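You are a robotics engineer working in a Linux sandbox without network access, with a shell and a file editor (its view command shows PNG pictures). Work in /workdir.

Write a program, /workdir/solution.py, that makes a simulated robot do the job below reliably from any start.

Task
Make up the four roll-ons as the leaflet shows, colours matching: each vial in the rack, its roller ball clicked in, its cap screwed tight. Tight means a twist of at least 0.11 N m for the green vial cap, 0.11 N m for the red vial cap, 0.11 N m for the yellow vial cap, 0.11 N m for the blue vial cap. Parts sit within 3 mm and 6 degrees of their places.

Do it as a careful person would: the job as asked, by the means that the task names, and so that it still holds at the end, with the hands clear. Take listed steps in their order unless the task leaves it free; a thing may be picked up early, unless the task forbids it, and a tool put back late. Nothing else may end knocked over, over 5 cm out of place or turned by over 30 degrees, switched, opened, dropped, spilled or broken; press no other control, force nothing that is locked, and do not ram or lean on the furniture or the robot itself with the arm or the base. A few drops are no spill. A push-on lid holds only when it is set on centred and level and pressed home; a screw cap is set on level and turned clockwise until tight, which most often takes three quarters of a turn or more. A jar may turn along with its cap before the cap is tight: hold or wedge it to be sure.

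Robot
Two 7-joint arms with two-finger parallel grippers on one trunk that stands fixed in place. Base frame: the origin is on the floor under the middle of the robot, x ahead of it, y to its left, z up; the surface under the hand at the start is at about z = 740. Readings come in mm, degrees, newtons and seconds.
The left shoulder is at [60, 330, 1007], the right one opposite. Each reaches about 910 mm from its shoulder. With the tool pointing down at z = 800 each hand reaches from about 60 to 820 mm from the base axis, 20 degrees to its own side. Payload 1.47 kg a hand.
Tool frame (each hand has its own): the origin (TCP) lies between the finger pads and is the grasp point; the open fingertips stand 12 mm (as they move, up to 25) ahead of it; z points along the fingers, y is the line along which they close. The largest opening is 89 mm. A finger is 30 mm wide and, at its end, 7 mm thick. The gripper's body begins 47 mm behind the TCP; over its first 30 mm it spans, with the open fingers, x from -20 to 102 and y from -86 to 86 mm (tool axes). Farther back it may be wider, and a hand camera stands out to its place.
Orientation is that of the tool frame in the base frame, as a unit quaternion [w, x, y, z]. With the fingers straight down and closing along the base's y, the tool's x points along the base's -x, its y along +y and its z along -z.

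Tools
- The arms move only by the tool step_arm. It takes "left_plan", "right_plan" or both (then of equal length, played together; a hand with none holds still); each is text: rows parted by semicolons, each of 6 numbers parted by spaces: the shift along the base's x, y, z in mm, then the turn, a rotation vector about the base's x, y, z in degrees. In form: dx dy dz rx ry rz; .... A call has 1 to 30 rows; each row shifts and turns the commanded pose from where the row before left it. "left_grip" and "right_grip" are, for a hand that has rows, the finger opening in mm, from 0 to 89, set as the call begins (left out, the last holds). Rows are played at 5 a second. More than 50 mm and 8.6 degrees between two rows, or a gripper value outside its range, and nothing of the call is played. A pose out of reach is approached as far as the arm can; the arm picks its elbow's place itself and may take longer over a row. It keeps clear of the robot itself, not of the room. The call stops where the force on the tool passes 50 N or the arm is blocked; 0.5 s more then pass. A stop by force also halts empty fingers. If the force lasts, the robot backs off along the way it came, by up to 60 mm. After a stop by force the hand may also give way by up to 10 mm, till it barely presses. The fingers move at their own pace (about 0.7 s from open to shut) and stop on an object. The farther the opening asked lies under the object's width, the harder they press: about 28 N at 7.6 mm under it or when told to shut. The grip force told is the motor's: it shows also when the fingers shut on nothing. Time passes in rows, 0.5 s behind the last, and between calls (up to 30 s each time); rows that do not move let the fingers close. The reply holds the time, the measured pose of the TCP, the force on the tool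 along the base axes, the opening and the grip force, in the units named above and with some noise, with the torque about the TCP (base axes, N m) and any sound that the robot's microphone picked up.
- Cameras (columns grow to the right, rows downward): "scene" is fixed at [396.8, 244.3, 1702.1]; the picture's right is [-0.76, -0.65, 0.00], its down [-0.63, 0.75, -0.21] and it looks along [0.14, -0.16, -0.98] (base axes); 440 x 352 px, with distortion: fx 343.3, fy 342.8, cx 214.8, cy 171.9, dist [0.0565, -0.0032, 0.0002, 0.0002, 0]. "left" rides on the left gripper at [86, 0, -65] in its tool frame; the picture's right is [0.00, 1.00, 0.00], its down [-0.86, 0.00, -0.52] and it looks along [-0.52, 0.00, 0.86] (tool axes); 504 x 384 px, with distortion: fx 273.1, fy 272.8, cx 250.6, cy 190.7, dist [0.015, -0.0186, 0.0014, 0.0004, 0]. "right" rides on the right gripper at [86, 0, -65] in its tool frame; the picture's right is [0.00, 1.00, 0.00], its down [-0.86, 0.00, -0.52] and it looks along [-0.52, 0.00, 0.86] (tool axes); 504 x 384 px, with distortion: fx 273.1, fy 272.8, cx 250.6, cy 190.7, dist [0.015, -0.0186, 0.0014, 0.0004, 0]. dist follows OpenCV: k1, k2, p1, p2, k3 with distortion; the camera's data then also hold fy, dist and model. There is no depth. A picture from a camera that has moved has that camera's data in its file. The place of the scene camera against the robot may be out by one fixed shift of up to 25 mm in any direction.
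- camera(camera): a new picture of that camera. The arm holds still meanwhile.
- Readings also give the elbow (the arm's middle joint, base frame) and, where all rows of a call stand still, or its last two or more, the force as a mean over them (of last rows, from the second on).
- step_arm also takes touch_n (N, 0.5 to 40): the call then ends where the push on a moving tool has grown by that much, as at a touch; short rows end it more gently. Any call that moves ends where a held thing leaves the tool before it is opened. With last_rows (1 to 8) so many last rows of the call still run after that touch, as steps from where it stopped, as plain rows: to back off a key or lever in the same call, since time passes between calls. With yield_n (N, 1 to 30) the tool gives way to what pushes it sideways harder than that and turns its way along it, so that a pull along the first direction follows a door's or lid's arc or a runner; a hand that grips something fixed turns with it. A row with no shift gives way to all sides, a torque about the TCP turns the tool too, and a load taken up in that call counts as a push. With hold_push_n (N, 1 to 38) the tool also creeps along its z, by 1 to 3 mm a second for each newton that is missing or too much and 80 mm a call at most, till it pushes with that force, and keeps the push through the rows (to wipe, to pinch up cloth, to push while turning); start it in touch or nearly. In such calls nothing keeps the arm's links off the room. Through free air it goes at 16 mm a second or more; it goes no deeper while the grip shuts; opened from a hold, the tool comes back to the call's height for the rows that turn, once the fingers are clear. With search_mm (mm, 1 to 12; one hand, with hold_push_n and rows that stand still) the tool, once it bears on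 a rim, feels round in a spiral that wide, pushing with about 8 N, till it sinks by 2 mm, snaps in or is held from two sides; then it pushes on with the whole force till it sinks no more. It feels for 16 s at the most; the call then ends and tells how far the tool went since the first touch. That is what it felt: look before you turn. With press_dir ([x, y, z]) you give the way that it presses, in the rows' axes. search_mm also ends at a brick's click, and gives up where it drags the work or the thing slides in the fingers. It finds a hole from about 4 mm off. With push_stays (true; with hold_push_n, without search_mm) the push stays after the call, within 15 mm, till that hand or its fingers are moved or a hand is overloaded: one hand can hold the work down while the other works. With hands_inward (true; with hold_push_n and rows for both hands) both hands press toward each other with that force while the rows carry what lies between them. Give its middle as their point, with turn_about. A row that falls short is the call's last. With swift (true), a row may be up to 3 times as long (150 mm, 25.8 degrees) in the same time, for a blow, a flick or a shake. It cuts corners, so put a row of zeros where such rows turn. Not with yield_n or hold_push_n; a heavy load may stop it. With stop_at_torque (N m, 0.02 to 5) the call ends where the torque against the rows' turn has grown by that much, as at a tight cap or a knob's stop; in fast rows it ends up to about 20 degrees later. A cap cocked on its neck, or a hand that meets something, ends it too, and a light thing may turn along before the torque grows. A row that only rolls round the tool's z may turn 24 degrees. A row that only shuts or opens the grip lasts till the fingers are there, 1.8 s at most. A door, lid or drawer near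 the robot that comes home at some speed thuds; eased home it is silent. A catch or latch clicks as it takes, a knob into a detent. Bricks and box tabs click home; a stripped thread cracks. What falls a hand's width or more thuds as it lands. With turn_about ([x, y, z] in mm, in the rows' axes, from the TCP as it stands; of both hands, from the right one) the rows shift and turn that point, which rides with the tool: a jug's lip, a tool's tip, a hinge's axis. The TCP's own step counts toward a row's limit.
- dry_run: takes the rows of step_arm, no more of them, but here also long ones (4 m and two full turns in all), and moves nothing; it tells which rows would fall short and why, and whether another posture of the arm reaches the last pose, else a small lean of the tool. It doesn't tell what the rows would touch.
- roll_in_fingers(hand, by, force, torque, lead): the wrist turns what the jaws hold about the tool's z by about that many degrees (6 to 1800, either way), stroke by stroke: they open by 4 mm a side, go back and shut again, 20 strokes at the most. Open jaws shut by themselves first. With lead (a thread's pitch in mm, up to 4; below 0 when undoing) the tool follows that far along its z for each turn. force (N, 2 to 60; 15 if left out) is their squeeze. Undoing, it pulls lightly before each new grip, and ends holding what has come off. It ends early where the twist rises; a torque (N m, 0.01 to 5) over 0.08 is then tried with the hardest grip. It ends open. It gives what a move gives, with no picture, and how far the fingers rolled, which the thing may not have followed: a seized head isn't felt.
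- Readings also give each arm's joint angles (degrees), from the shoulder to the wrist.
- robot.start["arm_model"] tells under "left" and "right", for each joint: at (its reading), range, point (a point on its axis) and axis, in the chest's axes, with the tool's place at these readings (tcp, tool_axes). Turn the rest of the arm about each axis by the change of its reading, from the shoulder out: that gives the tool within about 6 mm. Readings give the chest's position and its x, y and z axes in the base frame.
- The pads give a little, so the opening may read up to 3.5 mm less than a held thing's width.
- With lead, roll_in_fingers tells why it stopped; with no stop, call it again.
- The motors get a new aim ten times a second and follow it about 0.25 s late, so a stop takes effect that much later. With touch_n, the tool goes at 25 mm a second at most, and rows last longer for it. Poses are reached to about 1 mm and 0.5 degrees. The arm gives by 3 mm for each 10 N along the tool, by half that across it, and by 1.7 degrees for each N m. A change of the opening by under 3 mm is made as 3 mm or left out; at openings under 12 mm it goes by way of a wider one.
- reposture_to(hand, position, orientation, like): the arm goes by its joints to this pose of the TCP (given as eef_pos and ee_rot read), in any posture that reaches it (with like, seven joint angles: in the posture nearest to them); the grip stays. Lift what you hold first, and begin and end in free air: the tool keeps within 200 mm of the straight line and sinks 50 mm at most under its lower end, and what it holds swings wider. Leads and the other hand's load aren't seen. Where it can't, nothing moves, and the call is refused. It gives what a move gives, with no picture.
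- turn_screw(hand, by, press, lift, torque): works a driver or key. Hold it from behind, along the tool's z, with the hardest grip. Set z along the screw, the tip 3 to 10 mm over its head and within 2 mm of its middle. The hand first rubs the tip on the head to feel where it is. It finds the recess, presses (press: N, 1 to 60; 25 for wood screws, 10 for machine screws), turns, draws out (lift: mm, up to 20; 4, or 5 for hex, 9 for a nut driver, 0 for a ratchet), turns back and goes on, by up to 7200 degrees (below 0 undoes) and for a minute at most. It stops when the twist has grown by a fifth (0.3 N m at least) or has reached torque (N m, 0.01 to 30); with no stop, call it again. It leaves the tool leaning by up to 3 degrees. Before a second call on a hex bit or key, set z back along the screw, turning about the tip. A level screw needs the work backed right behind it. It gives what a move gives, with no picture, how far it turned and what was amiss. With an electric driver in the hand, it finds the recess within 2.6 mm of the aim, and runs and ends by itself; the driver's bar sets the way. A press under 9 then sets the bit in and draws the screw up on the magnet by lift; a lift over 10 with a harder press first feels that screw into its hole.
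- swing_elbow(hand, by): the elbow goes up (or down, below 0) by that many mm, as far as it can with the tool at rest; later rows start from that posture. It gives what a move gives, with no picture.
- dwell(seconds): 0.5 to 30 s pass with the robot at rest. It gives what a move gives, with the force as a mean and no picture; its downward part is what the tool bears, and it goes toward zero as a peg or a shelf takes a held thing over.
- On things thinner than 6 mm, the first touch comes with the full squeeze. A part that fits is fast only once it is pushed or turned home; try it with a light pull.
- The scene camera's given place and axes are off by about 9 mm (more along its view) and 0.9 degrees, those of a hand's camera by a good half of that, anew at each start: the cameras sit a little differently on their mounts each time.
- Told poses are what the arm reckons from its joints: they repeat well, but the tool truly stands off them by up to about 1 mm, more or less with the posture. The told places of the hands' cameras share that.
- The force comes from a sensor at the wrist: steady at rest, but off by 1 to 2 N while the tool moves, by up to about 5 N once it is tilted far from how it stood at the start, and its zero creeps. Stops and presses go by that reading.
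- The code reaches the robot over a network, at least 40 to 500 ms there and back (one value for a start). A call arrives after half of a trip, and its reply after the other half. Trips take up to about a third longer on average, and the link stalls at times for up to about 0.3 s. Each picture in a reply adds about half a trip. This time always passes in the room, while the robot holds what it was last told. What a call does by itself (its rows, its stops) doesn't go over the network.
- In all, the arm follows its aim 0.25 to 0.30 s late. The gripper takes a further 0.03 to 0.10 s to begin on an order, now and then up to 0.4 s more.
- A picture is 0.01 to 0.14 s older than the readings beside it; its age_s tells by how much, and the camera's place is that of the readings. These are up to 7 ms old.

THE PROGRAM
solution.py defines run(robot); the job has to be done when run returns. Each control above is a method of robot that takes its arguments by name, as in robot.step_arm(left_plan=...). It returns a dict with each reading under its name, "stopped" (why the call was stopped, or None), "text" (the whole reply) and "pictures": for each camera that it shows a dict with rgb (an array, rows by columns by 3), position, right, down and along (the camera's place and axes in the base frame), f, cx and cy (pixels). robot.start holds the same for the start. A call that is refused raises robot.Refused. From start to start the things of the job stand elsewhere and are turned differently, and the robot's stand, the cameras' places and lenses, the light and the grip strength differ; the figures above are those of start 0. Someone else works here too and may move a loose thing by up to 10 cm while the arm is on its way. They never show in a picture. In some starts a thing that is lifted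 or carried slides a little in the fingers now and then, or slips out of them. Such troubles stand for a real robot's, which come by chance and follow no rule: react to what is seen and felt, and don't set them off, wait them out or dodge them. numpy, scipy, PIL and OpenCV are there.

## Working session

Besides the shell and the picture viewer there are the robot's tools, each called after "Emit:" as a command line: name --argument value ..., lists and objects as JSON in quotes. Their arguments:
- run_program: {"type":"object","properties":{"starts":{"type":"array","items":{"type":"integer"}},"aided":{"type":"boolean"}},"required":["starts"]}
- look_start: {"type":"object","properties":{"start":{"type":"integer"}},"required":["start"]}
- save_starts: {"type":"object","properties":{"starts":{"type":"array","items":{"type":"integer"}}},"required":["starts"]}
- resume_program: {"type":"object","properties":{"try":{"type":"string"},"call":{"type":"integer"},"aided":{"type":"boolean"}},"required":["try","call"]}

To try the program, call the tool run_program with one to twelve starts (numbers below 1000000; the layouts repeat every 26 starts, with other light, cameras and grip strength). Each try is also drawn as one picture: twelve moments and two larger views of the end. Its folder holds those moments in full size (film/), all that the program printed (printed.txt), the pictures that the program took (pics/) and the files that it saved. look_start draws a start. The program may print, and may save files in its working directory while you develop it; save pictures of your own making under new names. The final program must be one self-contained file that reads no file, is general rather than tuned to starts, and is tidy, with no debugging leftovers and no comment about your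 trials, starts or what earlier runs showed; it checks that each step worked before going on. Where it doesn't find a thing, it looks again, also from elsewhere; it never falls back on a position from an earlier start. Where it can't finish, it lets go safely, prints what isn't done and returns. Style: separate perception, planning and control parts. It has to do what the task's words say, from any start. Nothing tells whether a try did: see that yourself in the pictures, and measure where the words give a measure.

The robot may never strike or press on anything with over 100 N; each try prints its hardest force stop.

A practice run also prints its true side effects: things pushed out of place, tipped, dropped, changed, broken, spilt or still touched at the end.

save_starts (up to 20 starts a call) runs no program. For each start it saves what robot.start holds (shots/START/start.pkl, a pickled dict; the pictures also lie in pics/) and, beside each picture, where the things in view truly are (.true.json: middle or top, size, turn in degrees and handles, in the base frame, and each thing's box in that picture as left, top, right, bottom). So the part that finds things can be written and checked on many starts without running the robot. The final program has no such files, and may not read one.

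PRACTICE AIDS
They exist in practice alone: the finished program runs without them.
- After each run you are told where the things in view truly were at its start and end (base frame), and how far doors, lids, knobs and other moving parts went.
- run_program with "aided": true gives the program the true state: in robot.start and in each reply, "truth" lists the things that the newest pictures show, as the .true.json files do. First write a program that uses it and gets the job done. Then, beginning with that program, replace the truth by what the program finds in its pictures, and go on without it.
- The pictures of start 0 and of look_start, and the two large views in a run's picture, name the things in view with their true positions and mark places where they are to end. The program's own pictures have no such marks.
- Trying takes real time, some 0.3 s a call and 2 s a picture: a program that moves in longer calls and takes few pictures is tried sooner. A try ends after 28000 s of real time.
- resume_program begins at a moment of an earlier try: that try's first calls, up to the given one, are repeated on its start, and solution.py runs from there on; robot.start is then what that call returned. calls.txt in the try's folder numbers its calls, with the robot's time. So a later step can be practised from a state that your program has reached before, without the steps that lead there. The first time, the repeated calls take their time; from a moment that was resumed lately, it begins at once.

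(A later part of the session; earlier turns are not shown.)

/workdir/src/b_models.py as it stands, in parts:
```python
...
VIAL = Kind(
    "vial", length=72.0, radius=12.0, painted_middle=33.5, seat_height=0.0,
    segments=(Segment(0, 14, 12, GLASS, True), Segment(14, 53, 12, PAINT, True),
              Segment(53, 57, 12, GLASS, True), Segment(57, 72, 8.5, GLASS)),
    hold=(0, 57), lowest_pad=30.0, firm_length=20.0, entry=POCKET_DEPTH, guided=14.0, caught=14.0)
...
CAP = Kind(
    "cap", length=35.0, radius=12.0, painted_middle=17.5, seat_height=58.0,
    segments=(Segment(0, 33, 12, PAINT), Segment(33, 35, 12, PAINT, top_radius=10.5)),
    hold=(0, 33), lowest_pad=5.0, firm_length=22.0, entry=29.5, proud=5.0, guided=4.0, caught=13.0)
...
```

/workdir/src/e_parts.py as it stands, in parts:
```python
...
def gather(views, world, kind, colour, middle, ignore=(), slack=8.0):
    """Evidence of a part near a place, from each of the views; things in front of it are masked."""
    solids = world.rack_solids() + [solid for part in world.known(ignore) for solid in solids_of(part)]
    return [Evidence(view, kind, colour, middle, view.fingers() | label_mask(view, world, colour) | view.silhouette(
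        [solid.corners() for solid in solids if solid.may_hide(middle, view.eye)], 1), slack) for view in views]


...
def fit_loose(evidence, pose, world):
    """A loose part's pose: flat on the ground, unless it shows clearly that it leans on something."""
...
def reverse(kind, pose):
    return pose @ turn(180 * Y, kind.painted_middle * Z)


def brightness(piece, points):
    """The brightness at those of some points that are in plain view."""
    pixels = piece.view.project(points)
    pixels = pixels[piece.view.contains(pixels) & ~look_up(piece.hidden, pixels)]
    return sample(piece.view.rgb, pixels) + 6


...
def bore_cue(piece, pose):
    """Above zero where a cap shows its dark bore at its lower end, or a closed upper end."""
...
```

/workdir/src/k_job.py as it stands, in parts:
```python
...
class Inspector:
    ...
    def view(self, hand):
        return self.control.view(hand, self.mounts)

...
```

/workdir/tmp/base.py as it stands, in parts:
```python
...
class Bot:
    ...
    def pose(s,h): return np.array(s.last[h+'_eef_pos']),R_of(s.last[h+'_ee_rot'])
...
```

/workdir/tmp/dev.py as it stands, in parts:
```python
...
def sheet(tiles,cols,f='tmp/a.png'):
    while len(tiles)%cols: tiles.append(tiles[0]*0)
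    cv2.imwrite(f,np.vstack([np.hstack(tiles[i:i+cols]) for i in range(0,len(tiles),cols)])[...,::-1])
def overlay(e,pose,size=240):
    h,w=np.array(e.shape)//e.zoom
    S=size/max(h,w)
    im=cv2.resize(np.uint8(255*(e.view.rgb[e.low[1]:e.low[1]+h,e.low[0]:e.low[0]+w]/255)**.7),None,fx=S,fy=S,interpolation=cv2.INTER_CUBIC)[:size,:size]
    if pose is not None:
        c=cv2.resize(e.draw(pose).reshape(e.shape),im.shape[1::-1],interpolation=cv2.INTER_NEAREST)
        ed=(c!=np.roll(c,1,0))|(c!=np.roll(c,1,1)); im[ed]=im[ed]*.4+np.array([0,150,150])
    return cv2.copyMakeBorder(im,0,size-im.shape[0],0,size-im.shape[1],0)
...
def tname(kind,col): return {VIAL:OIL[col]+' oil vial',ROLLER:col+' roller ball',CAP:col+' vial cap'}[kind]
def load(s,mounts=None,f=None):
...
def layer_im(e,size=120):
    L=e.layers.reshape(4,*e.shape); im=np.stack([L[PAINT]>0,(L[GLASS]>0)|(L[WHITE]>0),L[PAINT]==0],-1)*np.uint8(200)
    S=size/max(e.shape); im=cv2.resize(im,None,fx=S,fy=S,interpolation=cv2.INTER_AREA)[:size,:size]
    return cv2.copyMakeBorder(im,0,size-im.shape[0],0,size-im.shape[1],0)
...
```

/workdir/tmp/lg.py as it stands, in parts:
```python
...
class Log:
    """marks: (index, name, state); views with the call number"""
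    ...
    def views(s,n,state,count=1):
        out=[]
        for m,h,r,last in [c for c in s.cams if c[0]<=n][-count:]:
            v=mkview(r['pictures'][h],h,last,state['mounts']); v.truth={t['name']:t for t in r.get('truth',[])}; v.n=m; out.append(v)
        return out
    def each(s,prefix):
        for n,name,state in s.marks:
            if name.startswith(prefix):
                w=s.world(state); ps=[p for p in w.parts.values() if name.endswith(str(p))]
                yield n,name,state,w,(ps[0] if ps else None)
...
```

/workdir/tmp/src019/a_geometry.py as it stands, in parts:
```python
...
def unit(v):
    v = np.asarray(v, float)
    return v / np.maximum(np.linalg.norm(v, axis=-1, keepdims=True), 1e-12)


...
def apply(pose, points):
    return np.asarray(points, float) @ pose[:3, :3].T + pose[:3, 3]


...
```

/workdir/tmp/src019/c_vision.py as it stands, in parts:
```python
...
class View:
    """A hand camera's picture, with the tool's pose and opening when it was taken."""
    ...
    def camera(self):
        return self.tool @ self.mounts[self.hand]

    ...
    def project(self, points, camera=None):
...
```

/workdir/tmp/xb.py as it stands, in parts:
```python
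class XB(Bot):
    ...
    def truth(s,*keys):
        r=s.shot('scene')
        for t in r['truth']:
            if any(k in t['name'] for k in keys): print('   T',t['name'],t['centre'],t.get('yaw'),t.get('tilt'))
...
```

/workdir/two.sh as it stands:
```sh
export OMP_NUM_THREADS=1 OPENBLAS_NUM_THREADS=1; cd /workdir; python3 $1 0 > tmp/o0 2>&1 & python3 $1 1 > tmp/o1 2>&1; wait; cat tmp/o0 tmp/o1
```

```bash
cd /workdir && grep -n "green cap" runs/022_start18/trace.txt | cut -c1-170; cat src/e_track.py; cat src/e_parts.py
```

```text
184: 489 1000s track_part(green cap) -> 0.34 moved [-0.5  0.6 -0. ] turned 179.3
185: 489 1001s transfer(green cap) -> right tilt16 open40 cost27 
186: 493 1009s glance_at(green cap) -> (724.1 -22.7 760.0|-1.00 -0.05 0.00) moved [-0.5 -0.9  0. ] turned 0.0
188: 500 1020s slide_in_fingers(green cap) -> None 
189: 501 1024s pick_up(green cap) -> None gap 23.9
190: 502 1025s slide_in_fingers(green cap) -> 0.50 
192: 508 1041s slide_in_fingers(green cap) -> -1.00 
195:Setback: the green cap did not go into its place.
268: 677 1497s track_part(green cap) -> 0.40 moved [-0.3  0.6  0. ] turned 179.7
269: 677 1497s transfer(green cap) -> right tilt0 open40 cost0 
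270: 681 1503s glance_at(green cap) -> (421.3 -28.7 752.0|1.00 0.00 0.00) moved [-1.1  0.5  0. ] turned 0.0
272: 685 1510s slide_in_fingers(green cap) -> 1.00 
273: 686 1513s pick_up(green cap) -> None gap 23.6
274: 687 1513s slide_in_fingers(green cap) -> -0.50 
275: 692 1523s slide_in_fingers(green cap) -> 0.00 
286: 715 1618s tighten(green cap) -> True turned 512 torque 0.18
287: 717 1620s screw_down(green cap) -> None gap 35.5


# ======================================================================================
# Perception: keeping track of what is known
# ======================================================================================

TINTS = {"green": (-1, 2, -1), "red": (2, -1, -1), "yellow": (1, 1, -2), "blue": (-1, -1, 2)}


def outlines(parts):
    return [solid.corners() for part in parts for solid in solids_of(part)]


def labels_match(views, world):
    """Whether the edges of the rack's labels, as far as they can be seen, are where they are thought to be."""
    hits = []
    for view in views:
        hidden = view.fingers(4) | view.silhouette(outlines(world.known()), 3)
        tints = np.log(blur(view.rgb, 1.0) + 4)
        for label in LABELS:
            inner, outer = (view.project(apply(world.rack, label.points + step * label.outward)) for step in (-2.5, 2.5))
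            shown = view.contains(inner) & view.contains(outer) & ~look_up(hidden, inner) & ~look_up(hidden, outer)
            hits += list((sample(tints, inner) - sample(tints, outer))[shown] @ TINTS[label.tone] > 0.15)
    return len(hits) < 25 or np.mean(hits) > 0.45


def track_rack(views, world):
    """Fits the rack anew, also where it has been moved; tells whether that worked."""
    guesses = [guess for guess in (world.rack, find_rack(views, world.board)) if guess is not None]
    pose, agreeing = max((fit_fixture(views, RACK, guess, (12, 8, 5, 3, 2, 2), outlines(world.known()))
                          for guess in guesses), key=lambda found: found[1])
    if agreeing < 50 * len(views):
        return False
    world.move_rack(pose)
    return labels_match(views, world)


def fit_roll_on(views, world, colour, top, proud=0.0):
    """How a roll-on that is made up so far leans in its pocket: the evidence and the vial's pose."""
    stack = world.stack(colour)
    foot = world.seat(stack[0])
    evidence = gather(views, world, roll_on(top, proud), colour, apply(foot, 55 * Z), stack)
    return evidence, fit(evidence, foot, [], 1.5 * foot[:3, :2].T, foot[:3, 3], stiffness=6.0)


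def track_roll_on(views, world, colour):
    """Fits a roll-on anew; tells by how much its top part stands too high, or None if it is not there."""
    stack = world.stack(colour)
    top = stack[-1]
    proud = 0.0 if top.fast else top.kind.proud
    evidence, pose = fit_roll_on(views, world, colour, top.kind, proud)
    if angle_between(pose[:3, 2], world.rack[:3, 2]) > 8:
        return None
    if len(stack) > 1:
        if total_score(evidence, pose) < total_score(*fit_roll_on(views, world, colour, stack[-2].kind)):
            return None
    elif (agreement(evidence, pose) or 1) < 0.4:
        return None
    for part in stack:
        part.pose = pose @ shift((part.kind.seat_height + proud * (part is top)) * Z)
    if top.kind is VIAL:
        return (fit(evidence, pose, [3 * pose[:3, 2]], 1.5 * pose[:3, :2].T)[:3, 3] - pose[:3, 3]) @ pose[:3, 2]
    heights = np.arange(-3.0, 10.0, 1.5)
    scores = [total_score(*fit_roll_on(views, world, colour, top.kind, proud + height)) for height in heights]
    return heights[np.argmax(scores)]


def track_part(views, world, part):
    """Fits a loose part anew; tells how sure its way round is, or None if it is not there."""
    evidence = gather(views, world, part.kind, part.colour, part.middle, [part], slack=12)
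    pose, cue = refine(evidence, part.pose, world)
    if (agreement(evidence, pose) or 1) < 0.8:      # it may have tumbled
        other = identify(views, world, part.colour, apply(pose, part.kind.painted_middle * Z), [part.kind], [part])
        if other is not None and total_score(evidence, other.pose) > total_score(evidence, pose):
            pose, cue = refine(evidence, other.pose, world)
    matches = [match for piece in evidence for match in [agreement([piece], pose)] if match is not None]
    if not matches and len(views) < 3:
        return 0.0
    if not matches or min(matches) < 0.3 or np.mean(matches) < 0.5:
        return None
    part.pose = pose
    return cue


def track_neighbours(views, world, part):
    """Fits the loose parts near a part anew, and takes note of any that have gone from their places."""
    for other in world.known([part]):
        telling = [] if other.seated else telling_views(views, world, other.middle)
        if len(telling) < 2:
            continue
        evidence = gather(telling, world, other.kind, other.colour, other.middle, [other])
        match = agreement(evidence, other.pose)
        if match is not None and match < 0.15:
            other.lose()
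        elif match is not None and distance(other.middle, part.middle) < 90:
            pose = refine(evidence, other.pose, world)[0]
            if (agreement(evidence, pose) or 0) > match:
                other.pose = pose


def glance_at(view, world, part):
    """Where one view shows a part that lies as it was known to, but for a slide; None if it is not there."""
    evidence = gather([view], world, part.kind, part.colour, part.middle, [part])
    spins = [4 * Z] * int(part.kind is VIAL)
    pose = fit(evidence, part.pose, [1.5 * X, 1.5 * Y], spins, stiffness=4.0)
    match = agreement(evidence, pose)
    if match is None:
        return part.pose
    return pose if match > 0.45 and distance(pose[:3, 3], part.pose[:3, 3]) < 6 else None


def slide_in_fingers(view, world, part, parallax, slides):
    """Which of some slides downward the hand's camera shows of a held part; None if it does not show the part.

    Paint looks black between the fingers, so this goes mainly by the part's edges. The parallax
    is by how much, in the tool's axes, the camera shows the part beside its true place.
    """
    piece = gather([view], world, part.kind, part.colour, part.middle, [part], slack=25)[0]
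    steps = ramp(np.linalg.norm(np.gradient(np.log(blur(view.rgb, 0.8) + 8), axis=0), axis=2), 0, 0.22)
    steps, clear = (cv2.resize(np.float32(image[piece.window]), piece.shape[::-1]) for image in (steps, ~view.fingers(4)))
    poses = [shift(view.tool[:3, :3] @ parallax - slide * upward(view.tool)) @ part.pose for slide in slides]

    def sharpness(pose):
        edge = (np.diff(piece.draw(pose).reshape(piece.shape), axis=0) != 0) & (clear[1:] > 0.5)
        return np.sum((steps[1:] + steps[:-1])[edge]) / (2 * edge.sum() + 1)

    best = np.argmax([sharpness(pose) + piece.score(pose) / 1400 - 0.015 * min(abs(slide), 10)
                      for slide, pose in zip(slides, poses)])
    shown = sharpness(poses[best]) > 0.45 or (agreement([piece], poses[best]) or 0) > 0.3
    return slides[best] if shown else None


# ======================================================================================
# Perception: the parts, by fitting their shapes to pictures
# ======================================================================================

def paleness(colours, ground):
    """How much colours stand out, as white plastic does, from the green board or the orange table."""
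    red, green, blue = np.moveaxis(np.log(colours / ground), -1, 0)
    return 0.5 * np.maximum(green, 0) + 2 * np.maximum(red - green, 0) + 1.5 * np.maximum(blue - green, 0)


class Evidence:
    """How much each pixel around a part speaks for each of its looks, in one view."""

    def __init__(self, view, kind, colour, middle, hidden, slack=8.0):
        self.view, self.kind, self.camera = view, kind, view.camera
        outlines = [segment.outline() for segment in kind.segments]
        self.corners, self.breaks = np.vstack(outlines), np.cumsum([len(o) for o in outlines])[:-1]
        scale = view.scale_at(middle)
        reach = (0.75 * kind.length + slack) * scale + 4
        pixel = view.project(middle)
        self.low = np.clip(pixel - reach, 0, view.size - 4).astype(int)
        high = np.maximum(np.clip(pixel + reach, 0, view.size).astype(int), self.low + 4)
        self.window = window = np.s_[self.low[1]:high[1], self.low[0]:high[0]]
        rgb, masks = view.rgb[window], {name: mask[window] for name, mask in view.masks.items()}

        paint, looks = matte(rgb, masks[colour]), {segment.look for segment in kind.segments}
        self.hidden = hidden | (view.painted & ~view.masks[colour])
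        layers = np.zeros((4,) + paint.shape, np.float32)
        if GLASS in looks:
            drops = cv2.morphologyEx(np.uint8(masks[colour]), cv2.MORPH_CLOSE, disc(5 * scale))
            paint = np.maximum(paint, cv2.erode(drops, disc(1)))        # a vial's label has white drops
            glass = matte(rgb, cv2.medianBlur(np.uint8(masks["glass"] | masks["dark"]), 3))
            layers[GLASS] = 0.7 * (2 * glass * (1 - paint) - 1)
        layers[PAINT] = 2 * paint - 1
        if WHITE in looks:
            pale = paleness(blur(rgb, 0.7) + 6, np.median(rgb, axis=(0, 1)) + 6)
            layers[WHITE] = 0.4 * (2 * ramp(pale, 0.05, 0.35) * (1 - paint) - 1)
        self.zoom = max(1, int(95 / reach + 0.5))
        layers = [cv2.resize(layer, None, fx=self.zoom, fy=self.zoom) for layer in layers * ~self.hidden[window]]
        self.shape, self.layers = layers[0].shape, np.reshape(layers, (4, -1))
        self.index = np.arange(layers[0].size, dtype=np.int32)
        self.scale = self.zoom * scale

    def draw(self, pose):
        """The looks that the part would show at a pose, pixel by pixel."""
        pixels = self.view.project(apply(pose, self.corners), self.camera)
        pixels = (pixels - self.low + 0.5) * self.zoom - 0.5
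        eye = (self.camera[:3, 3] - pose[:3, 3]) @ pose[:3, 2]
        pieces = sorted(zip(self.kind.segments, np.split(pixels, self.breaks)),
                        key=lambda piece: -max(piece[0].low - eye, eye - piece[0].high))
        canvas = np.zeros(self.shape, np.uint8)
        for segment, corners in pieces:
            corners = corners - 0.5 * unit(corners - corners.mean(axis=0))      # the fill includes its boundary
            cv2.fillConvexPoly(canvas, cv2.convexHull(np.int32(corners * 16)), segment.look, shift=4)
        return canvas.ravel()

    def score(self, pose):
        """The area, in square mm, that agrees with the pose, less the area that does not."""
        votes = self.layers.ravel()[self.draw(pose) * np.int32(self.index.size) + self.index]
        return float(votes.sum()) / self.scale ** 2

    def paint_areas(self, pose):
        """Areas of paint: that should be in plain view, that is confirmed, that spills over the outline."""
        looks, votes = self.draw(pose), self.layers[PAINT]
        away = cv2.distanceTransform(np.uint8(looks == PLAIN).reshape(self.shape), cv2.DIST_L2, 3).ravel() / self.scale
        return np.array([np.sum(votes[looks == PAINT] != 0), np.sum(votes[looks == PAINT] > 0),
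                         np.sum(votes[(away > 1) & (away < 6)] > 0)]) / self.scale ** 2


def label_mask(view, world, colour):
    label = apply(world.rack, LABELS[COLOURS.index(colour)].points)
    return view.silhouette([label], 3)


def gather(views, world, kind, colour, middle, ignore=(), slack=8.0):
    """Evidence of a part near a place, from each of the views; things in front of it are masked."""
    solids = world.rack_solids() + [solid for part in world.known(ignore) for solid in solids_of(part)]
    return [Evidence(view, kind, colour, middle, view.fingers() | label_mask(view, world, colour) | view.silhouette(
        [solid.corners() for solid in solids if solid.may_hide(middle, view.eye)], 1), slack) for view in views]


def total_score(evidence, pose):
    return sum(piece.score(pose) for piece in evidence)


def agreement(evidence, pose):
    """How well, from 0 to 1, the paint in the views matches a pose; None if too little of it shows."""
    expected, confirmed, spilt = np.sum([piece.paint_areas(pose) for piece in evidence], axis=0)
    return confirmed / (expected + spilt) if expected > 0.25 * evidence[0].kind.painted_area else None


def fit(evidence, pose, shifts, turns, pivot=None, rounds=2, stiffness=0.0):
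    """The best pose near a given one; the shifts and turns (base axes) are the search's first steps."""
    moves = np.array([np.append(v, (0, 0, 0)) for v in shifts] + [np.append((0, 0, 0), v) for v in turns])
    pivot = apply(pose, evidence[0].kind.painted_middle * Z) if pivot is None else pivot

    def moved(values):
        change = values @ moves
        return shift(change[:3]) @ turn(change[3:], pivot) @ pose

    def loss(values):
        return stiffness * np.linalg.norm(values) - total_score(evidence, moved(values))

    best = np.zeros(len(moves))
    for step in (1.0, 0.4, 0.2)[:rounds]:
        best = minimize(loss, best, method="Nelder-Mead", options={
            "initial_simplex": np.vstack([best, best + step * np.eye(len(moves))]),
            "xatol": 0.04, "fatol": 0.5, "maxfev": 45 * len(moves)}).x
    return moved(best)


def fit_freely(evidence, pose, rounds=2):
    kind = evidence[0].kind
    return fit(evidence, pose, 2.5 * np.eye(3), 10 * pose[:3, :3].T[:3 if kind.square else 2], rounds=rounds)


def at_rest(kind, pose, world):
    """The nearest pose in which a part stands or lies flat on the board or table."""
    axis, middle = pose[:3, 2], apply(pose, kind.painted_middle * Z)
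    standing = abs(axis[2]) > 0.7
    axes = frame(Z * axis[2], pose[:3, 1]) if standing else frame(axis * (1, 1, 0), Z)
    height = kind.radius
    if standing:
        height = kind.painted_middle if axis[2] > 0 else kind.length - kind.painted_middle
    return shift(np.append(middle[:2], world.ground(middle) + height)) @ axes @ shift(-kind.painted_middle * Z)


def fit_loose(evidence, pose, world):
    """A loose part's pose: flat on the ground, unless it shows clearly that it leans on something."""
    kind = evidence[0].kind
    free = fit_freely(evidence, pose)
    flat = at_rest(kind, free, world)
    flat = fit(evidence, flat, [1.5 * X, 1.5 * Y], [6 * Z] * int(kind.square or abs(flat[2, 2]) < 0.5))
    allowance = 14 * kind.length ** 0.5 / 5 * len(evidence)
    return flat if total_score(evidence, flat) > total_score(evidence, free) - allowance else free


def reverse(kind, pose):
    return pose @ turn(180 * Y, kind.painted_middle * Z)


def brightness(piece, points):
    """The brightness at those of some points that are in plain view."""
    pixels = piece.view.project(points)
    pixels = pixels[piece.view.contains(pixels) & ~look_up(piece.hidden, pixels)]
    return sample(piece.view.rgb, pixels) + 6


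def plug_cue(piece, pose):
    """Above zero where a roller's long white plug stands out at its lower end, not at its upper one."""
    middle = apply(pose, ROLLER.painted_middle * Z)
    sight = unit(piece.view.eye - middle)
    side = unit(np.cross(sight, pose[:3, 2]))
    down = np.cross(sight, side)

    def standing_out(way):
        patches = [brightness(piece, [middle + (out + a) * way + (across + b) * side for a in (-0.7, 0.7) for b in (-1, 1)])
                   for out, across in ((11.8, 0), (11.8, -8), (11.8, 8), (18, 0))]
        if min(map(len, patches)) < 4:
            return np.nan
        plug, *around = [patch.mean(axis=0) for patch in patches]
        return min(np.mean(sorted(paleness(plug, np.array(around)))[:2]), 0.5)

    return float(np.nan_to_num(standing_out(down) - standing_out(-down)) * ramp(abs(sight @ pose[:3, 2]), 0.85, 0.6))


def bore_cue(piece, pose):
    """Above zero where a cap shows its dark bore at its lower end, or a closed upper end."""
    sight = unit(piece.view.eye - apply(pose, CAP.painted_middle * Z)) @ pose[:3, :3]
    end = pose if sight[2] < 0 else reverse(CAP, pose)
    side = unit(np.cross(piece.view.eye - end[:3, 3], end[:3, 2]))
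    inner = [(x, y, 0) for x in (-4, 0, 4) for y in (-4, 0, 4)]
    bore = brightness(piece, apply(end, inner)).sum(axis=1)
    rim = brightness(piece, end[:3, 3] + np.outer((-10.5, -10, 10, 10.5), side)).sum(axis=1)
    if len(bore) < 6 or len(rim) < 2:
        return 0.0
    darkness = np.log(np.mean(rim) / np.median(bore)) - 0.17
    return float(-np.sign(sight[2]) * np.clip(darkness, -0.25, 0.25) * ramp(abs(sight[2]), 0.2, 0.5) * 2)


def direction_cue(evidence, pose):
    """How strongly the views say that a part's ends are the right way round (above zero) or not."""
    kind = evidence[0].kind
    if kind is VIAL:
        turned = fit(evidence, reverse(kind, pose), [2 * pose[:3, 2]], [], rounds=1)
        return (total_score(evidence, pose) - total_score(evidence, turned)) / 150
    return sum((plug_cue if kind is ROLLER else bore_cue)(piece, pose) for piece in evidence)


def refine(evidence, pose, world):
    """A loose part's pose near a guess, the right way round, and how sure that way round is."""
    pose = fit_loose(evidence, pose, world)
    if direction_cue(evidence, pose) < 0:
        pose = fit_loose(evidence, reverse(evidence[0].kind, pose), world)
    return pose, direction_cue(evidence, pose)


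def paint_spots(views, world, colour):
    """Places near the table where the lines of sight to patches of one paint meet, the surest first."""
    sights = [(number, view.eye, ray) for number, view in enumerate(views)
              for ray in view.rays(view.blobs(colour, 10, ~label_mask(view, world, colour))) if ray[2] < -0.2]
    if not sights:
        return []
    owners, eyes, rays = map(np.array, zip(*sights))
    heights = np.arange(TABLE_Z + 5, TABLE_Z + 260, 3.0)[:, None, None]
    points = (eyes + rays * (heights - eyes[:, 2:]) / rays[:, 2:]).reshape(-1, 3)
    printed = np.abs(apply(inverse(world.leaflet @ LEAFLET_FACE), points)[:, 2]) < 7
    kept = printed | world.may_hold_a_part(points)
    points, printed = points[kept], printed[kept]
    offsets = points[:, None] - eyes
    nearness = np.exp((np.sum(offsets * rays, axis=2) ** 2 - np.sum(offsets ** 2, axis=2)) / 90)
    denials = np.zeros(len(points))
    for view in views:
        pixels = view.project(points)
        covered = view.fingers() | view.silhouette([s.corners() for s in world.rack_solids()]) | view.masks["glass"]
        bare = ~cv2.dilate(np.uint8(covered | view.painted), disc(3)).astype(bool)
        denials += look_up(bare, pixels) * view.contains(pixels) * ((points - view.eye) @ view.camera[:3, 2] > 40)
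    spots = []
    while len(points) and len(spots) < 6:
        support = sum(nearness[:, owners == number].max(axis=1) for number in set(owners)) - denials
        best = support.argmax()
        if support[best] < 1.4:
            break
        if not printed[best]:
            spots.append(points[best])
        nearness[:, nearness[best] > 0.2] = 0       # each line of sight tells of one thing only
    return spots


def telling_views(views, world, point, count=4):
    """The nearest views that have a point in plain sight, from differing directions."""
    solids, chosen = world.rack_solids(), []
    views = [view for view in views for pixel in [view.project(point)]
             if view.contains(pixel, 8) and (point - view.eye) @ view.camera[:3, 2] > 60 and not look_up(
                 view.fingers(4) | view.silhouette([s.corners() for s in solids if s.may_hide(point, view.eye)]), pixel)]
    while views and len(chosen) < count:
        def worth(view):
            apart = min([angle_between(view.eye - point, other.eye - point) for other in chosen] + [40])
            return (apart + 10) / distance(view.eye, point)
        chosen.append(max(views, key=worth))
        views.remove(chosen[-1])
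    return chosen


def identify(views, world, colour, spot, kinds, ignore=()):
    """The part of these kinds that best explains a spot of paint, or None."""
    views, guesses = telling_views(views, world, spot), []
    if len(views) < 2:
        return None
    axes = [Z, -Z] + [level(heading) + rise * Z for rise, step in ((0, 30), (1, 60), (-1, 60))
                      for heading in range(0, 360, step)]
    for kind in kinds:
        evidence = gather(views, world, kind, colour, spot, ignore, slack=12)
        poses = [frame(axis, Z if abs(axis[2]) < 0.9 or axis @ axis > 1.5 else X, spot) @ turn(spin * Z)
                 @ shift(-kind.painted_middle * Z) for axis in axes for spin in (0, 30, 60)[:1 + 2 * kind.square]]
        pose = max(poses, key=lambda guess: total_score(evidence, guess))
        if (agreement(evidence, pose) or 0) > 0.25:
            pose = fit_freely(evidence, pose, 1)
            guesses.append((total_score(evidence, pose), evidence, pose))
    if not guesses:
        return None
    _, evidence, pose = max(guesses, key=lambda guess: guess[0])
    pose = refine(evidence, pose, world)[0]
    return Part(evidence[0].kind, colour, pose) if (agreement(evidence, pose) or 0) > 0.5 else None


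def detect(views, world):
    """Enters into the world those parts, of unknown place so far, that the views show."""
    for colour in COLOURS:
        missing = [kind for kind in KINDS if world.parts[kind, colour].pose is None]
        for spot in paint_spots(views, world, colour) if missing else []:
            taken = [solid for part in world.known() if part.colour == colour for solid in solids_of(part)]
            if missing and clearance(taken, spot[None], 0) > 4:
                part = identify(views, world, colour, spot, KINDS)
                if part is not None and part.kind in missing:
                    world.parts[part.kind, colour].pose = part.pose
                    missing.remove(part.kind)
```

```bash
cd /workdir && cat tmp/dev.py; cat > tmp/q.py <<'E'
exec(open('/workdir/tmp/lg.py').read())
L=Log('022_start18'); ims=[]
for n,name,state,w,p in L.each('track_part green cap'):
    vs=L.views(n,state,2); ev=gather(vs,w,p.kind,p.colour,p.middle,[p],slack=12)
    print(n,p.pose[:3,2].round(2),[round(bore_cue(e,p.pose),2) for e in ev],[ (unit(e.view.eye-p.middle)@p.pose[:3,2]).round(2) for e in ev])
    for v in vs:
        c=v.project(p.middle).astype(int); im=np.pad(v.rgb,((60,60),(60,60),(0,0)))[c[1]+15:c[1]+105,c[0]+15:c[0]+105]
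        ims.append(cv2.resize(np.uint8(np.clip(im*1.5,0,255)),None,fx=3.5,fy=3.5,interpolation=cv2.INTER_CUBIC))
cv2.imwrite('tmp/a.png',np.hstack(ims)[...,::-1])
E
python3 tmp/q.py
```

```text
import sys,pickle,json,glob,time,os
os.chdir('/workdir')
exec(''.join(open(f).read() for f in sorted(glob.glob('src/*.py'))))
np.set_printoptions(precision=1,suppress=True,linewidth=200)
def mkview(p,h,last,mounts):
    R=frame(p['along'],p['down'])[:3,:3]@CAMERA_MOUNT[:3,:3].T
    return View(p,h,pose_of(R,last[h+'_eef_pos']),last[h+'_finger_gap'],mounts)
def truth_of(s):
    t={}
    for c in ['scene','left','right']:
        for th in json.load(open(f'shots/{s}/pics/000_{c}.true.json'))['things']: t[th['name']]=th
    return t
def sheet(tiles,cols,f='tmp/a.png'):
    while len(tiles)%cols: tiles.append(tiles[0]*0)
    cv2.imwrite(f,np.vstack([np.hstack(tiles[i:i+cols]) for i in range(0,len(tiles),cols)])[...,::-1])
def overlay(e,pose,size=240):
    h,w=np.array(e.shape)//e.zoom
    S=size/max(h,w)
    im=cv2.resize(np.uint8(255*(e.view.rgb[e.low[1]:e.low[1]+h,e.low[0]:e.low[0]+w]/255)**.7),None,fx=S,fy=S,interpolation=cv2.INTER_CUBIC)[:size,:size]
    if pose is not None:
        c=cv2.resize(e.draw(pose).reshape(e.shape),im.shape[1::-1],interpolation=cv2.INTER_NEAREST)
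        ed=(c!=np.roll(c,1,0))|(c!=np.roll(c,1,1)); im[ed]=im[ed]*.4+np.array([0,150,150])
    return cv2.copyMakeBorder(im,0,size-im.shape[0],0,size-im.shape[1],0)
def desc(P): return None if P is None else '(%.1f %.1f %.1f) y%.1f t%.1f'%(*P[:3,3],heading_of(P[:3,0]),angle_between(P[:3,2],Z))
OIL=dict(zip(COLOURS,['rosemary','hibiscus','argan','mint']))
def tname(kind,col): return {VIAL:OIL[col]+' oil vial',ROLLER:col+' roller ball',CAP:col+' vial cap'}[kind]
def load(s,mounts=None,f=None):
    st,log=pickle.load(open(f or f'data/{s}.pkl','rb'))
    mounts=mounts or {h:CAMERA_MOUNT for h in HANDS}
    views=[mkview(st['pictures'][h],h,st,mounts) for h in HANDS]; last=st; mark=None
    for v in views: v.mark='start'
    T={t['name']:t for t in st.get('truth',[])}
    for n,k,r in log:
        if n=='mark': mark=k['part']
        elif n=='camera':
            h=k['camera']; v=mkview(r['pictures'][h],h,last,mounts); v.mark=mark; v.truth=r.get('truth'); views.append(v)
            T.update({t['name']:t for t in r.get('truth',[])})
        elif 'refused' not in r: last=r
    return st,views,mounts,T
def draw_borders(v,things,S=1.0,crop=None):
    im=cv2.resize(np.uint8(255*(v.rgb/255)**.7),None,fx=S,fy=S,interpolation=cv2.INTER_CUBIC)
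    for pose,borders in things:
        for b in borders:
            for p in (v.project(apply(pose,b.points))+.5)*S-.5: cv2.circle(im,np.int32(p*16),12,(0,255,255),-1,cv2.LINE_AA,4)
    return im
def loadcal(s):
    mounts,rack,board,leaf=pickle.load(open('tmp/cal.pkl','rb'))[s]
    st,views,mounts,T=load(s,mounts); w=World(); w.rack,w.board,w.leaflet=rack,board,leaf
    return st,views,w,T
def crop(v,p,mm=24,size=96):
    c=v.project(p); k=size/(2*mm*v.scale_at(p))
    M=np.array([[k,0,size/2-k*c[0]],[0,k,size/2-k*c[1]]])
    return np.uint8(255*(np.clip(cv2.warpAffine(v.rgb,M,(size,size),flags=cv2.INTER_CUBIC),0,255)/255)**.7)

def true_pose(kind,t):
    assert t['tilt']<3
    return shift(np.array(t['centre'])-kind.length/2*Z)@turn(t['yaw']*Z)
def layer_im(e,size=120):
    L=e.layers.reshape(4,*e.shape); im=np.stack([L[PAINT]>0,(L[GLASS]>0)|(L[WHITE]>0),L[PAINT]==0],-1)*np.uint8(200)
    S=size/max(e.shape); im=cv2.resize(im,None,fx=S,fy=S,interpolation=cv2.INTER_AREA)[:size,:size]
    return cv2.copyMakeBorder(im,0,size-im.shape[0],0,size-im.shape[1],0)
def aligned(v,kind,pose,size=48):
    a,b=v.project(apply(pose,[(0,0,0),(0,0,kind.length)])); c=(a+b)/2; u=unit(b-a); k=size/(1.35*kind.length*v.scale_at(pose[:3,3]))
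    R=k*np.array([[-u[1],u[0]],[-u[0],-u[1]]]); M=np.c_[R,size/2-R@c]
    im=np.clip(cv2.warpAffine(v.rgb,M,(size,size),flags=cv2.INTER_CUBIC),0,255); return np.uint8(255*(im/255)**.65)
def loaddet(s):
    st,views,w,T=loadcal(s); D=pickle.load(open(f'tmp/det{s%2}.pkl','rb'))[s]
    for p in w.parts.values(): p.pose=D[str(p)]
    return st,views,w,T
489 [1.  0.1 0. ] [-0.48, 0.04] [np.float64(-0.52), np.float64(0.24)]
677 [-1.  0.  0.] [0.24, -0.47] [np.float64(-0.5), np.float64(0.48)]
```

View /workdir/tmp/a.png

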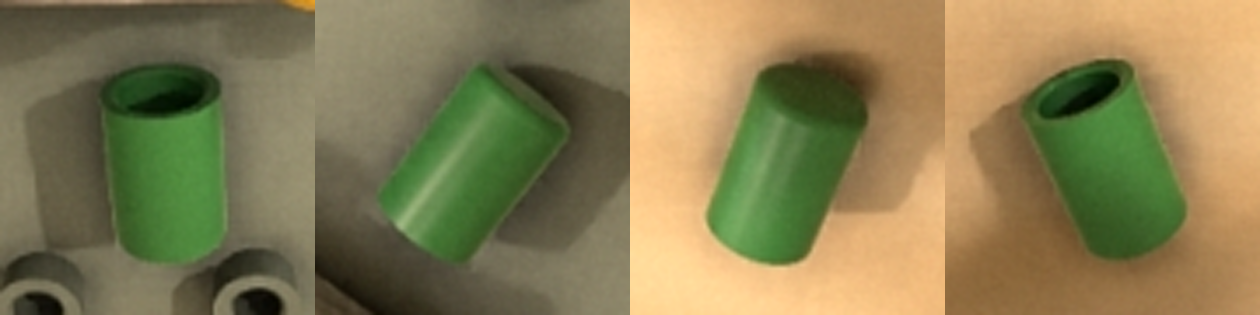

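```bash
cd /workdir && cat > tmp/q.py <<'E'
exec(open('/workdir/tmp/lg.py').read())
L=Log('022_start18'); ims=[]
for n,name,state,w,p in L.each('track_part green cap'):
    vs=L.views(n,state,2); ev=gather(vs,w,p.kind,p.colour,p.middle,[p],slack=12)
    pose=fit_loose(ev,p.pose,w)
    print(n,apply(pose,17.5*Z),vs[-1].truth[tname(CAP,'green')]['centre'],pose[:3,2].round(2),[round(bore_cue(e,pose),2) for e in ev],[ (unit(e.view.eye-p.middle)@pose[:3,2]).round(2) for e in ev])
    for e in ev: ims+= [overlay(e,pose,300)]
    for e in ev: ims+= [layer_im(e,300)]
sheet(ims,4)
E
python3 tmp/q.py
```

```text
489 [707.8 -22.6 760. ] [708.0, -24.0, 760.0] [1.  0.1 0. ] [-0.37, 0.03] [np.float64(-0.52), np.float64(0.24)]
677 [438.3 -29.1 752. ] [440.0, -29.0, 752.0] [-1. -0.  0.] [-0.21, -0.46] [np.float64(-0.5), np.float64(0.48)]
```

View /workdir/tmp/a.png

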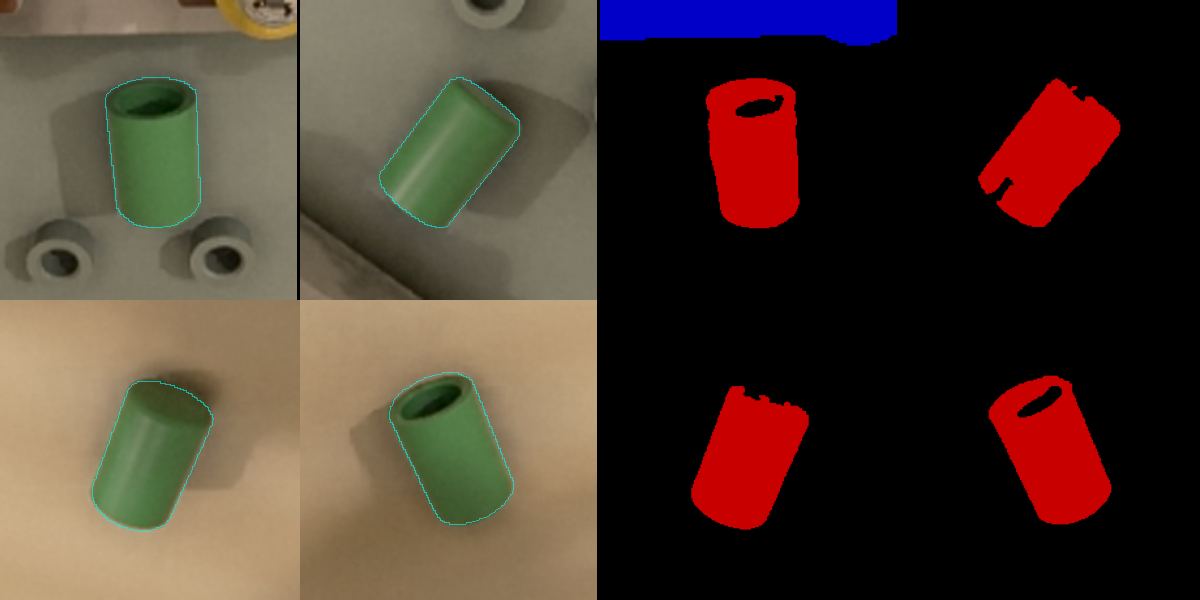

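```bash
cd /workdir && cat > tmp/capset.py <<'E'
exec(open('/workdir/tmp/lg.py').read())
runs=sorted(r for r in glob.glob('runs/019_*')+glob.glob('runs/022_*') if glob.glob(r+'/log.pkl'))
out=[]
for run in runs[int(sys.argv[1])::2]:
    L=Log(run[5:]); marks=list(L.each('')); count=1
    for i,(n,name,state,w,p) in enumerate(marks):
        if not name.startswith('track_part') or p.kind is VIAL: continue
        count+=1
        nxt=marks[i+1]
        if nxt[1]==name: continue
        c,count=count,1
        if nxt[1].startswith('recover'): continue
        w=nxt[3]; p=w.parts[p.kind,p.colour]
        if p.pose is None: continue
        pose=p.pose
        if run.endswith('022_start18') and n==489: pose=reverse(CAP,pose)
        vs=L.views(n,state,c); ev=gather(vs,w,p.kind,p.colour,p.middle,[p],slack=12)
        for e in ev:
            v=e.view
            out.append(dict(run=run[5:],n=n,kind=p.kind.name,colour=p.colour,pose=pose,rgb=np.uint8(v.rgb),camera=v.camera.copy(),hidden=np.packbits(e.hidden),view=v.n,lens={k:x for k,x in [c for c in L.cams if c[0]==v.n][0][2]['pictures'][v.hand].items() if k!='rgb'},hand=v.hand,tool=v.tool,mount=state['mounts'][v.hand],gap=v.gap,cue=(bore_cue if p.kind is CAP else plug_cue)(e,pose)))
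pickle.dump(out,open(f'tmp/capset{sys.argv[1]}.pkl','wb'))
E
sh two.sh tmp/capset.py; ls -la tmp/capset*.pkl; sed -n 1,128p src/c_vision.py
```

```text
-rw-r--r-- 1 agent agent 190829451 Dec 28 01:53 tmp/capset0.pkl
-rw-r--r-- 1 agent agent 170839455 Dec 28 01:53 tmp/capset1.pkl


# ======================================================================================
# Perception: pictures
# ======================================================================================

def blur(image, sigma):
    return cv2.GaussianBlur(image, (0, 0), sigma)


def disc(radius):
    return cv2.getStructuringElement(cv2.MORPH_ELLIPSE, (2 * int(radius) + 1,) * 2)


def sample(image, pixels):
    """Bilinear values of an image at (column, row) places; channels, if any, come last."""
    where = [pixels[..., 1], pixels[..., 0]]
    if image.ndim == 2:
        return map_coordinates(image, where, order=1, mode="nearest")
    return np.stack([sample(image[..., c], pixels) for c in range(image.shape[2])], axis=-1)


def classify(rgb):
    """Masks of the four paints, of amber glass and of dark things."""
    hue, saturation, value = cv2.split(cv2.cvtColor(blur(rgb, 0.6) / 255, cv2.COLOR_RGB2HSV))
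    hue = (hue + 60) % 360 - 60

    def band(low, high, least_saturation, least_value=0.08):
        return (hue > low) & (hue < high) & (saturation > least_saturation) & (value > least_value)

    return {"green": band(76, 130, 0.36), "red": band(-20, 13, 0.52),
            "yellow": band(31, 52, 0.68, 0.12), "blue": band(190, 245, 0.22),
            "glass": band(13, 27, 0.55, 0.04), "dark": (value < 0.2) & (saturation < 0.6)}


def matte(rgb, mask):
    """A mask with its boundary made exact, by unmixing the colours on its two sides."""
    square = np.ones((3, 3), np.uint8)
    mask = mask.astype(np.uint8)
    inside = np.maximum(cv2.erode(mask, square), 0.02 * mask).astype(np.float32)
    outside = 1 - cv2.dilate(mask, square).astype(np.float32)
    front, back = (blur(rgb * w[..., None], 1.3) / (blur(w, 1.3)[..., None] + 1e-6)
                   for w in (inside, outside))
    contrast = front - back
    share = np.sum((rgb - back) * contrast, axis=2) / (np.sum(contrast ** 2, axis=2) + 1e-3)
    return np.where(inside == 1, 1, np.where(outside == 1, 0, np.clip(share, 0, 1)))


class View:
    """A hand camera's picture, with the tool's pose and opening when it was taken."""

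    def __init__(self, picture, hand, tool, gap, mounts):
        self.rgb = picture["rgb"].astype(np.float32)
        self.size = np.array(self.rgb.shape[1::-1])
        self.focal = np.array([picture["f"], picture.get("fy", picture["f"])])
        self.centre = np.array([picture["cx"], picture["cy"]])
        self.distortion = np.array(picture.get("dist", np.zeros(5)), float)
        self.hand, self.tool, self.gap, self.mounts = hand, tool, gap, mounts
        self.masks = classify(self.rgb)
        self.painted = np.any([self.masks[colour] for colour in COLOURS], axis=0)

    @property
    def camera(self):
        return self.tool @ self.mounts[self.hand]

    @property
    def eye(self):
        return self.camera[:3, 3]

    def project(self, points, camera=None):
        camera = self.camera if camera is None else camera
        local = (np.asarray(points, float) - camera[:3, 3]) @ camera[:3, :3]
        xy = np.clip(local[..., :2] / np.maximum(local[..., 2:], 1.0), -1.6, 1.6)
        x, y = xy[..., 0], xy[..., 1]
        k1, k2, p1, p2, k3 = self.distortion
        r2 = x * x + y * y
        bent = xy * (1 + r2 * (k1 + r2 * (k2 + r2 * k3)))[..., None]
        bent[..., 0] += 2 * p1 * x * y + p2 * (r2 + 2 * x * x)
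        bent[..., 1] += 2 * p2 * x * y + p1 * (r2 + 2 * y * y)
        return bent * self.focal + self.centre

    def rays(self, pixels):
        plain = (np.asarray(pixels, float).reshape(-1, 1, 2) - self.centre) / self.focal
        xy = cv2.undistortPoints(plain, np.eye(3), self.distortion)[:, 0] if len(plain) else np.zeros((0, 2))
        return unit(np.column_stack([xy, np.ones(len(xy))]) @ self.camera[:3, :3].T)

    def on_plane(self, pixels, height):
        rays = self.rays(pixels)
        return self.eye + rays * ((height - self.eye[2]) / np.minimum(rays[:, 2:], -1e-3))

    def blobs(self, colour, least_area, within=True):
        """The middle pixel of each patch of one paint."""
        mask = cv2.morphologyEx(np.uint8(self.masks[colour] & within), cv2.MORPH_CLOSE, np.ones((3, 3)))
        _, _, stats, middles = cv2.connectedComponentsWithStats(mask)
        return middles[1:][stats[1:, cv2.CC_STAT_AREA] >= least_area]

    def tone(self, name):
        """A picture that is high on the named surface and low on what surrounds it."""
        if name in COLOURS:
            return blur(np.float32(cv2.morphologyEx(
                np.uint8(self.masks[name]), cv2.MORPH_CLOSE, np.ones((3, 3)))), 1.0)
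        red, green, blue = cv2.split(np.log(blur(self.rgb, 1.0) + 4))
        return 5 * (green - red) if name == "board" else 3 * (blue - red)

    def scale_at(self, point):
        """Pixels for each mm at a point."""
        return self.focal[0] / max((point - self.eye) @ self.camera[:3, 2], 1.0)

    def contains(self, pixels, border=3):
        return np.all((pixels > border) & (pixels < self.size - 1 - border), axis=-1)

    def silhouette(self, solids, grow=0):
        """Mask of convex solids, each given by its corners."""
        mask = np.zeros(self.rgb.shape[:2], np.uint8)
        for corners in solids:
            if np.min((corners - self.eye) @ self.camera[:3, 2]) > 5:
                hull = cv2.convexHull(np.int32(self.project(corners) * 16))
                cv2.fillConvexPoly(mask, hull, 1, shift=4)
        return cv2.dilate(mask, np.ones((2 * grow + 1,) * 2, np.uint8)).astype(bool)

    def fingers(self, grow=2):
        """Mask of the hand's own fingers."""
        blocks = ((16, 0, 7.5, 0, 42), (11, 0, 14, 8, 42), (15, 0, 24, 38, 62))
        return self.silhouette([
            apply(self.tool, list(itertools.product(
                (-half, half), side * (self.gap / 2 + np.array([inner, outer])),
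                fingertip(self.gap) - np.array([front, back]))))
            for side in (-1, 1) for half, inner, outer, front, back in blocks], grow)
```

```bash
cd /workdir && cat > tmp/capload.py <<'E'
exec(open('/workdir/tmp/dev.py').read())
import types
D=pickle.load(open('tmp/capset0.pkl','rb'))+pickle.load(open('tmp/capset1.pkl','rb'))
def piece_of(d):
    v=View.__new__(View); p=d['lens']; v.rgb=np.float32(d['rgb']); v.size=np.array(v.rgb.shape[1::-1]); v.focal=np.array([p['f'],p['fy']]); v.centre=np.array([p['cx'],p['cy']]); v.distortion=np.array(p['dist']); v.hand=d['hand']; v.tool=d['tool']; v.gap=d['gap']; v.mounts={v.hand:d['mount']}
    return types.SimpleNamespace(view=v,hidden=np.unpackbits(d['hidden']).reshape(v.rgb.shape[:2]).astype(bool))
E
cat > tmp/q.py <<'E'
exec(open('/workdir/tmp/capload.py').read())
rows=[]
for d in D:
    if d['kind']!='cap': continue
    piece=piece_of(d); pose=d['pose']
    sight = unit(piece.view.eye - apply(pose, CAP.painted_middle * Z)) @ pose[:3, :3]
    end = pose if sight[2] < 0 else reverse(CAP, pose)
    side = unit(np.cross(piece.view.eye - end[:3, 3], end[:3, 2])); up=np.cross(end[:3,2],side)
    def pts(rx,ry): return np.array([end[:3,3]+x*rx*side+y*ry*up for x in np.linspace(-1,1,9) for y in np.linspace(-1,1,9) if x*x+y*y<=1.01])
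    b=brightness(piece,pts(9,6)).sum(axis=1)
    rim = brightness(piece, end[:3, 3] + np.outer((-10.5, -10, 10, 10.5), side)).sum(axis=1)
    if len(b)<30 or len(rim)<2: continue
    rows.append((abs(sight[2]),sight[2]<0,np.log(np.mean(rim)/np.median(b)),np.log(np.mean(rim)/np.percentile(b,12)),np.log(np.percentile(b,85)/np.percentile(b,12)),np.log(min(np.percentile(b,85),np.mean(rim)*1.3)/np.percentile(b,12)),d['cue'],d['run'],d['n'],d['colour']))
pickle.dump(rows,open('tmp/caprows.pkl','wb'))
A=np.array([r[:7] for r in rows],float); np.set_printoptions(precision=2)
for lo,hi in ((0.1,0.2),(0.2,0.3),(0.3,0.4),(0.4,0.5),(0.5,0.7),(0.7,1.01)):
    m=(A[:,0]>=lo)&(A[:,0]<hi); print(lo,hi,'open',int((m&(A[:,1]==1)).sum()),'closed',int((m&(A[:,1]==0)).sum()))
    for c in (2,3,4):
        print('    f',c,'open',*([np.percentile(A[m&(A[:,1]==1),c],(0,5,50))] if (m&(A[:,1]==1)).any() else []),'closed',*([np.percentile(A[m&(A[:,1]==0),c],(50,95,100))] if (m&(A[:,1]==0)).any() else []))
E
python3 tmp/q.py
```

```text
0.1 0.2 open 9 closed 7
    f 2 open [0.03 0.05 0.43] closed [-0.07  0.07  0.07]
    f 3 open [0.08 0.1  0.62] closed [0.02 0.18 0.19]
    f 4 open [0.09 0.1  0.37] closed [0.15 0.22 0.23]
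0.2 0.3 open 3 closed 4
    f 2 open [0.38 0.39 0.52] closed [0.06 0.13 0.15]
    f 3 open [0.83 0.86 1.07] closed [0.09 0.23 0.25]
    f 4 open [0.57 0.59 0.7 ] closed [0.11 0.23 0.25]
0.3 0.4 open 3 closed 0
    f 2 open [0.06 0.12 0.7 ] closed
    f 3 open [0.12 0.2  0.89] closed
    f 4 open [0.12 0.15 0.4 ] closed
0.4 0.5 open 29 closed 14
    f 2 open [0.47 0.53 1.05] closed [0.13 0.29 0.29]
    f 3 open [0.65 0.86 1.27] closed [0.2  0.34 0.36]
    f 4 open [0.26 0.32 0.54] closed [0.11 0.18 0.18]
0.5 0.7 open 70 closed 66
    f 2 open [-0.01  0.47  0.79] closed [0.04 0.19 0.2 ]
    f 3 open [0.56 0.7  1.09] closed [0.14 0.29 0.35]
    f 4 open [0.26 0.31 0.45] closed [0.15 0.24 0.39]
0.7 1.01 open 1 closed 1
    f 2 open [0.38 0.38 0.38] closed [-0.14 -0.14 -0.14]
    f 3 open [0.43 0.43 0.43] closed [-0.08 -0.08 -0.08]
    f 4 open [0.19 0.19 0.19] closed [0.14 0.14 0.14]
```

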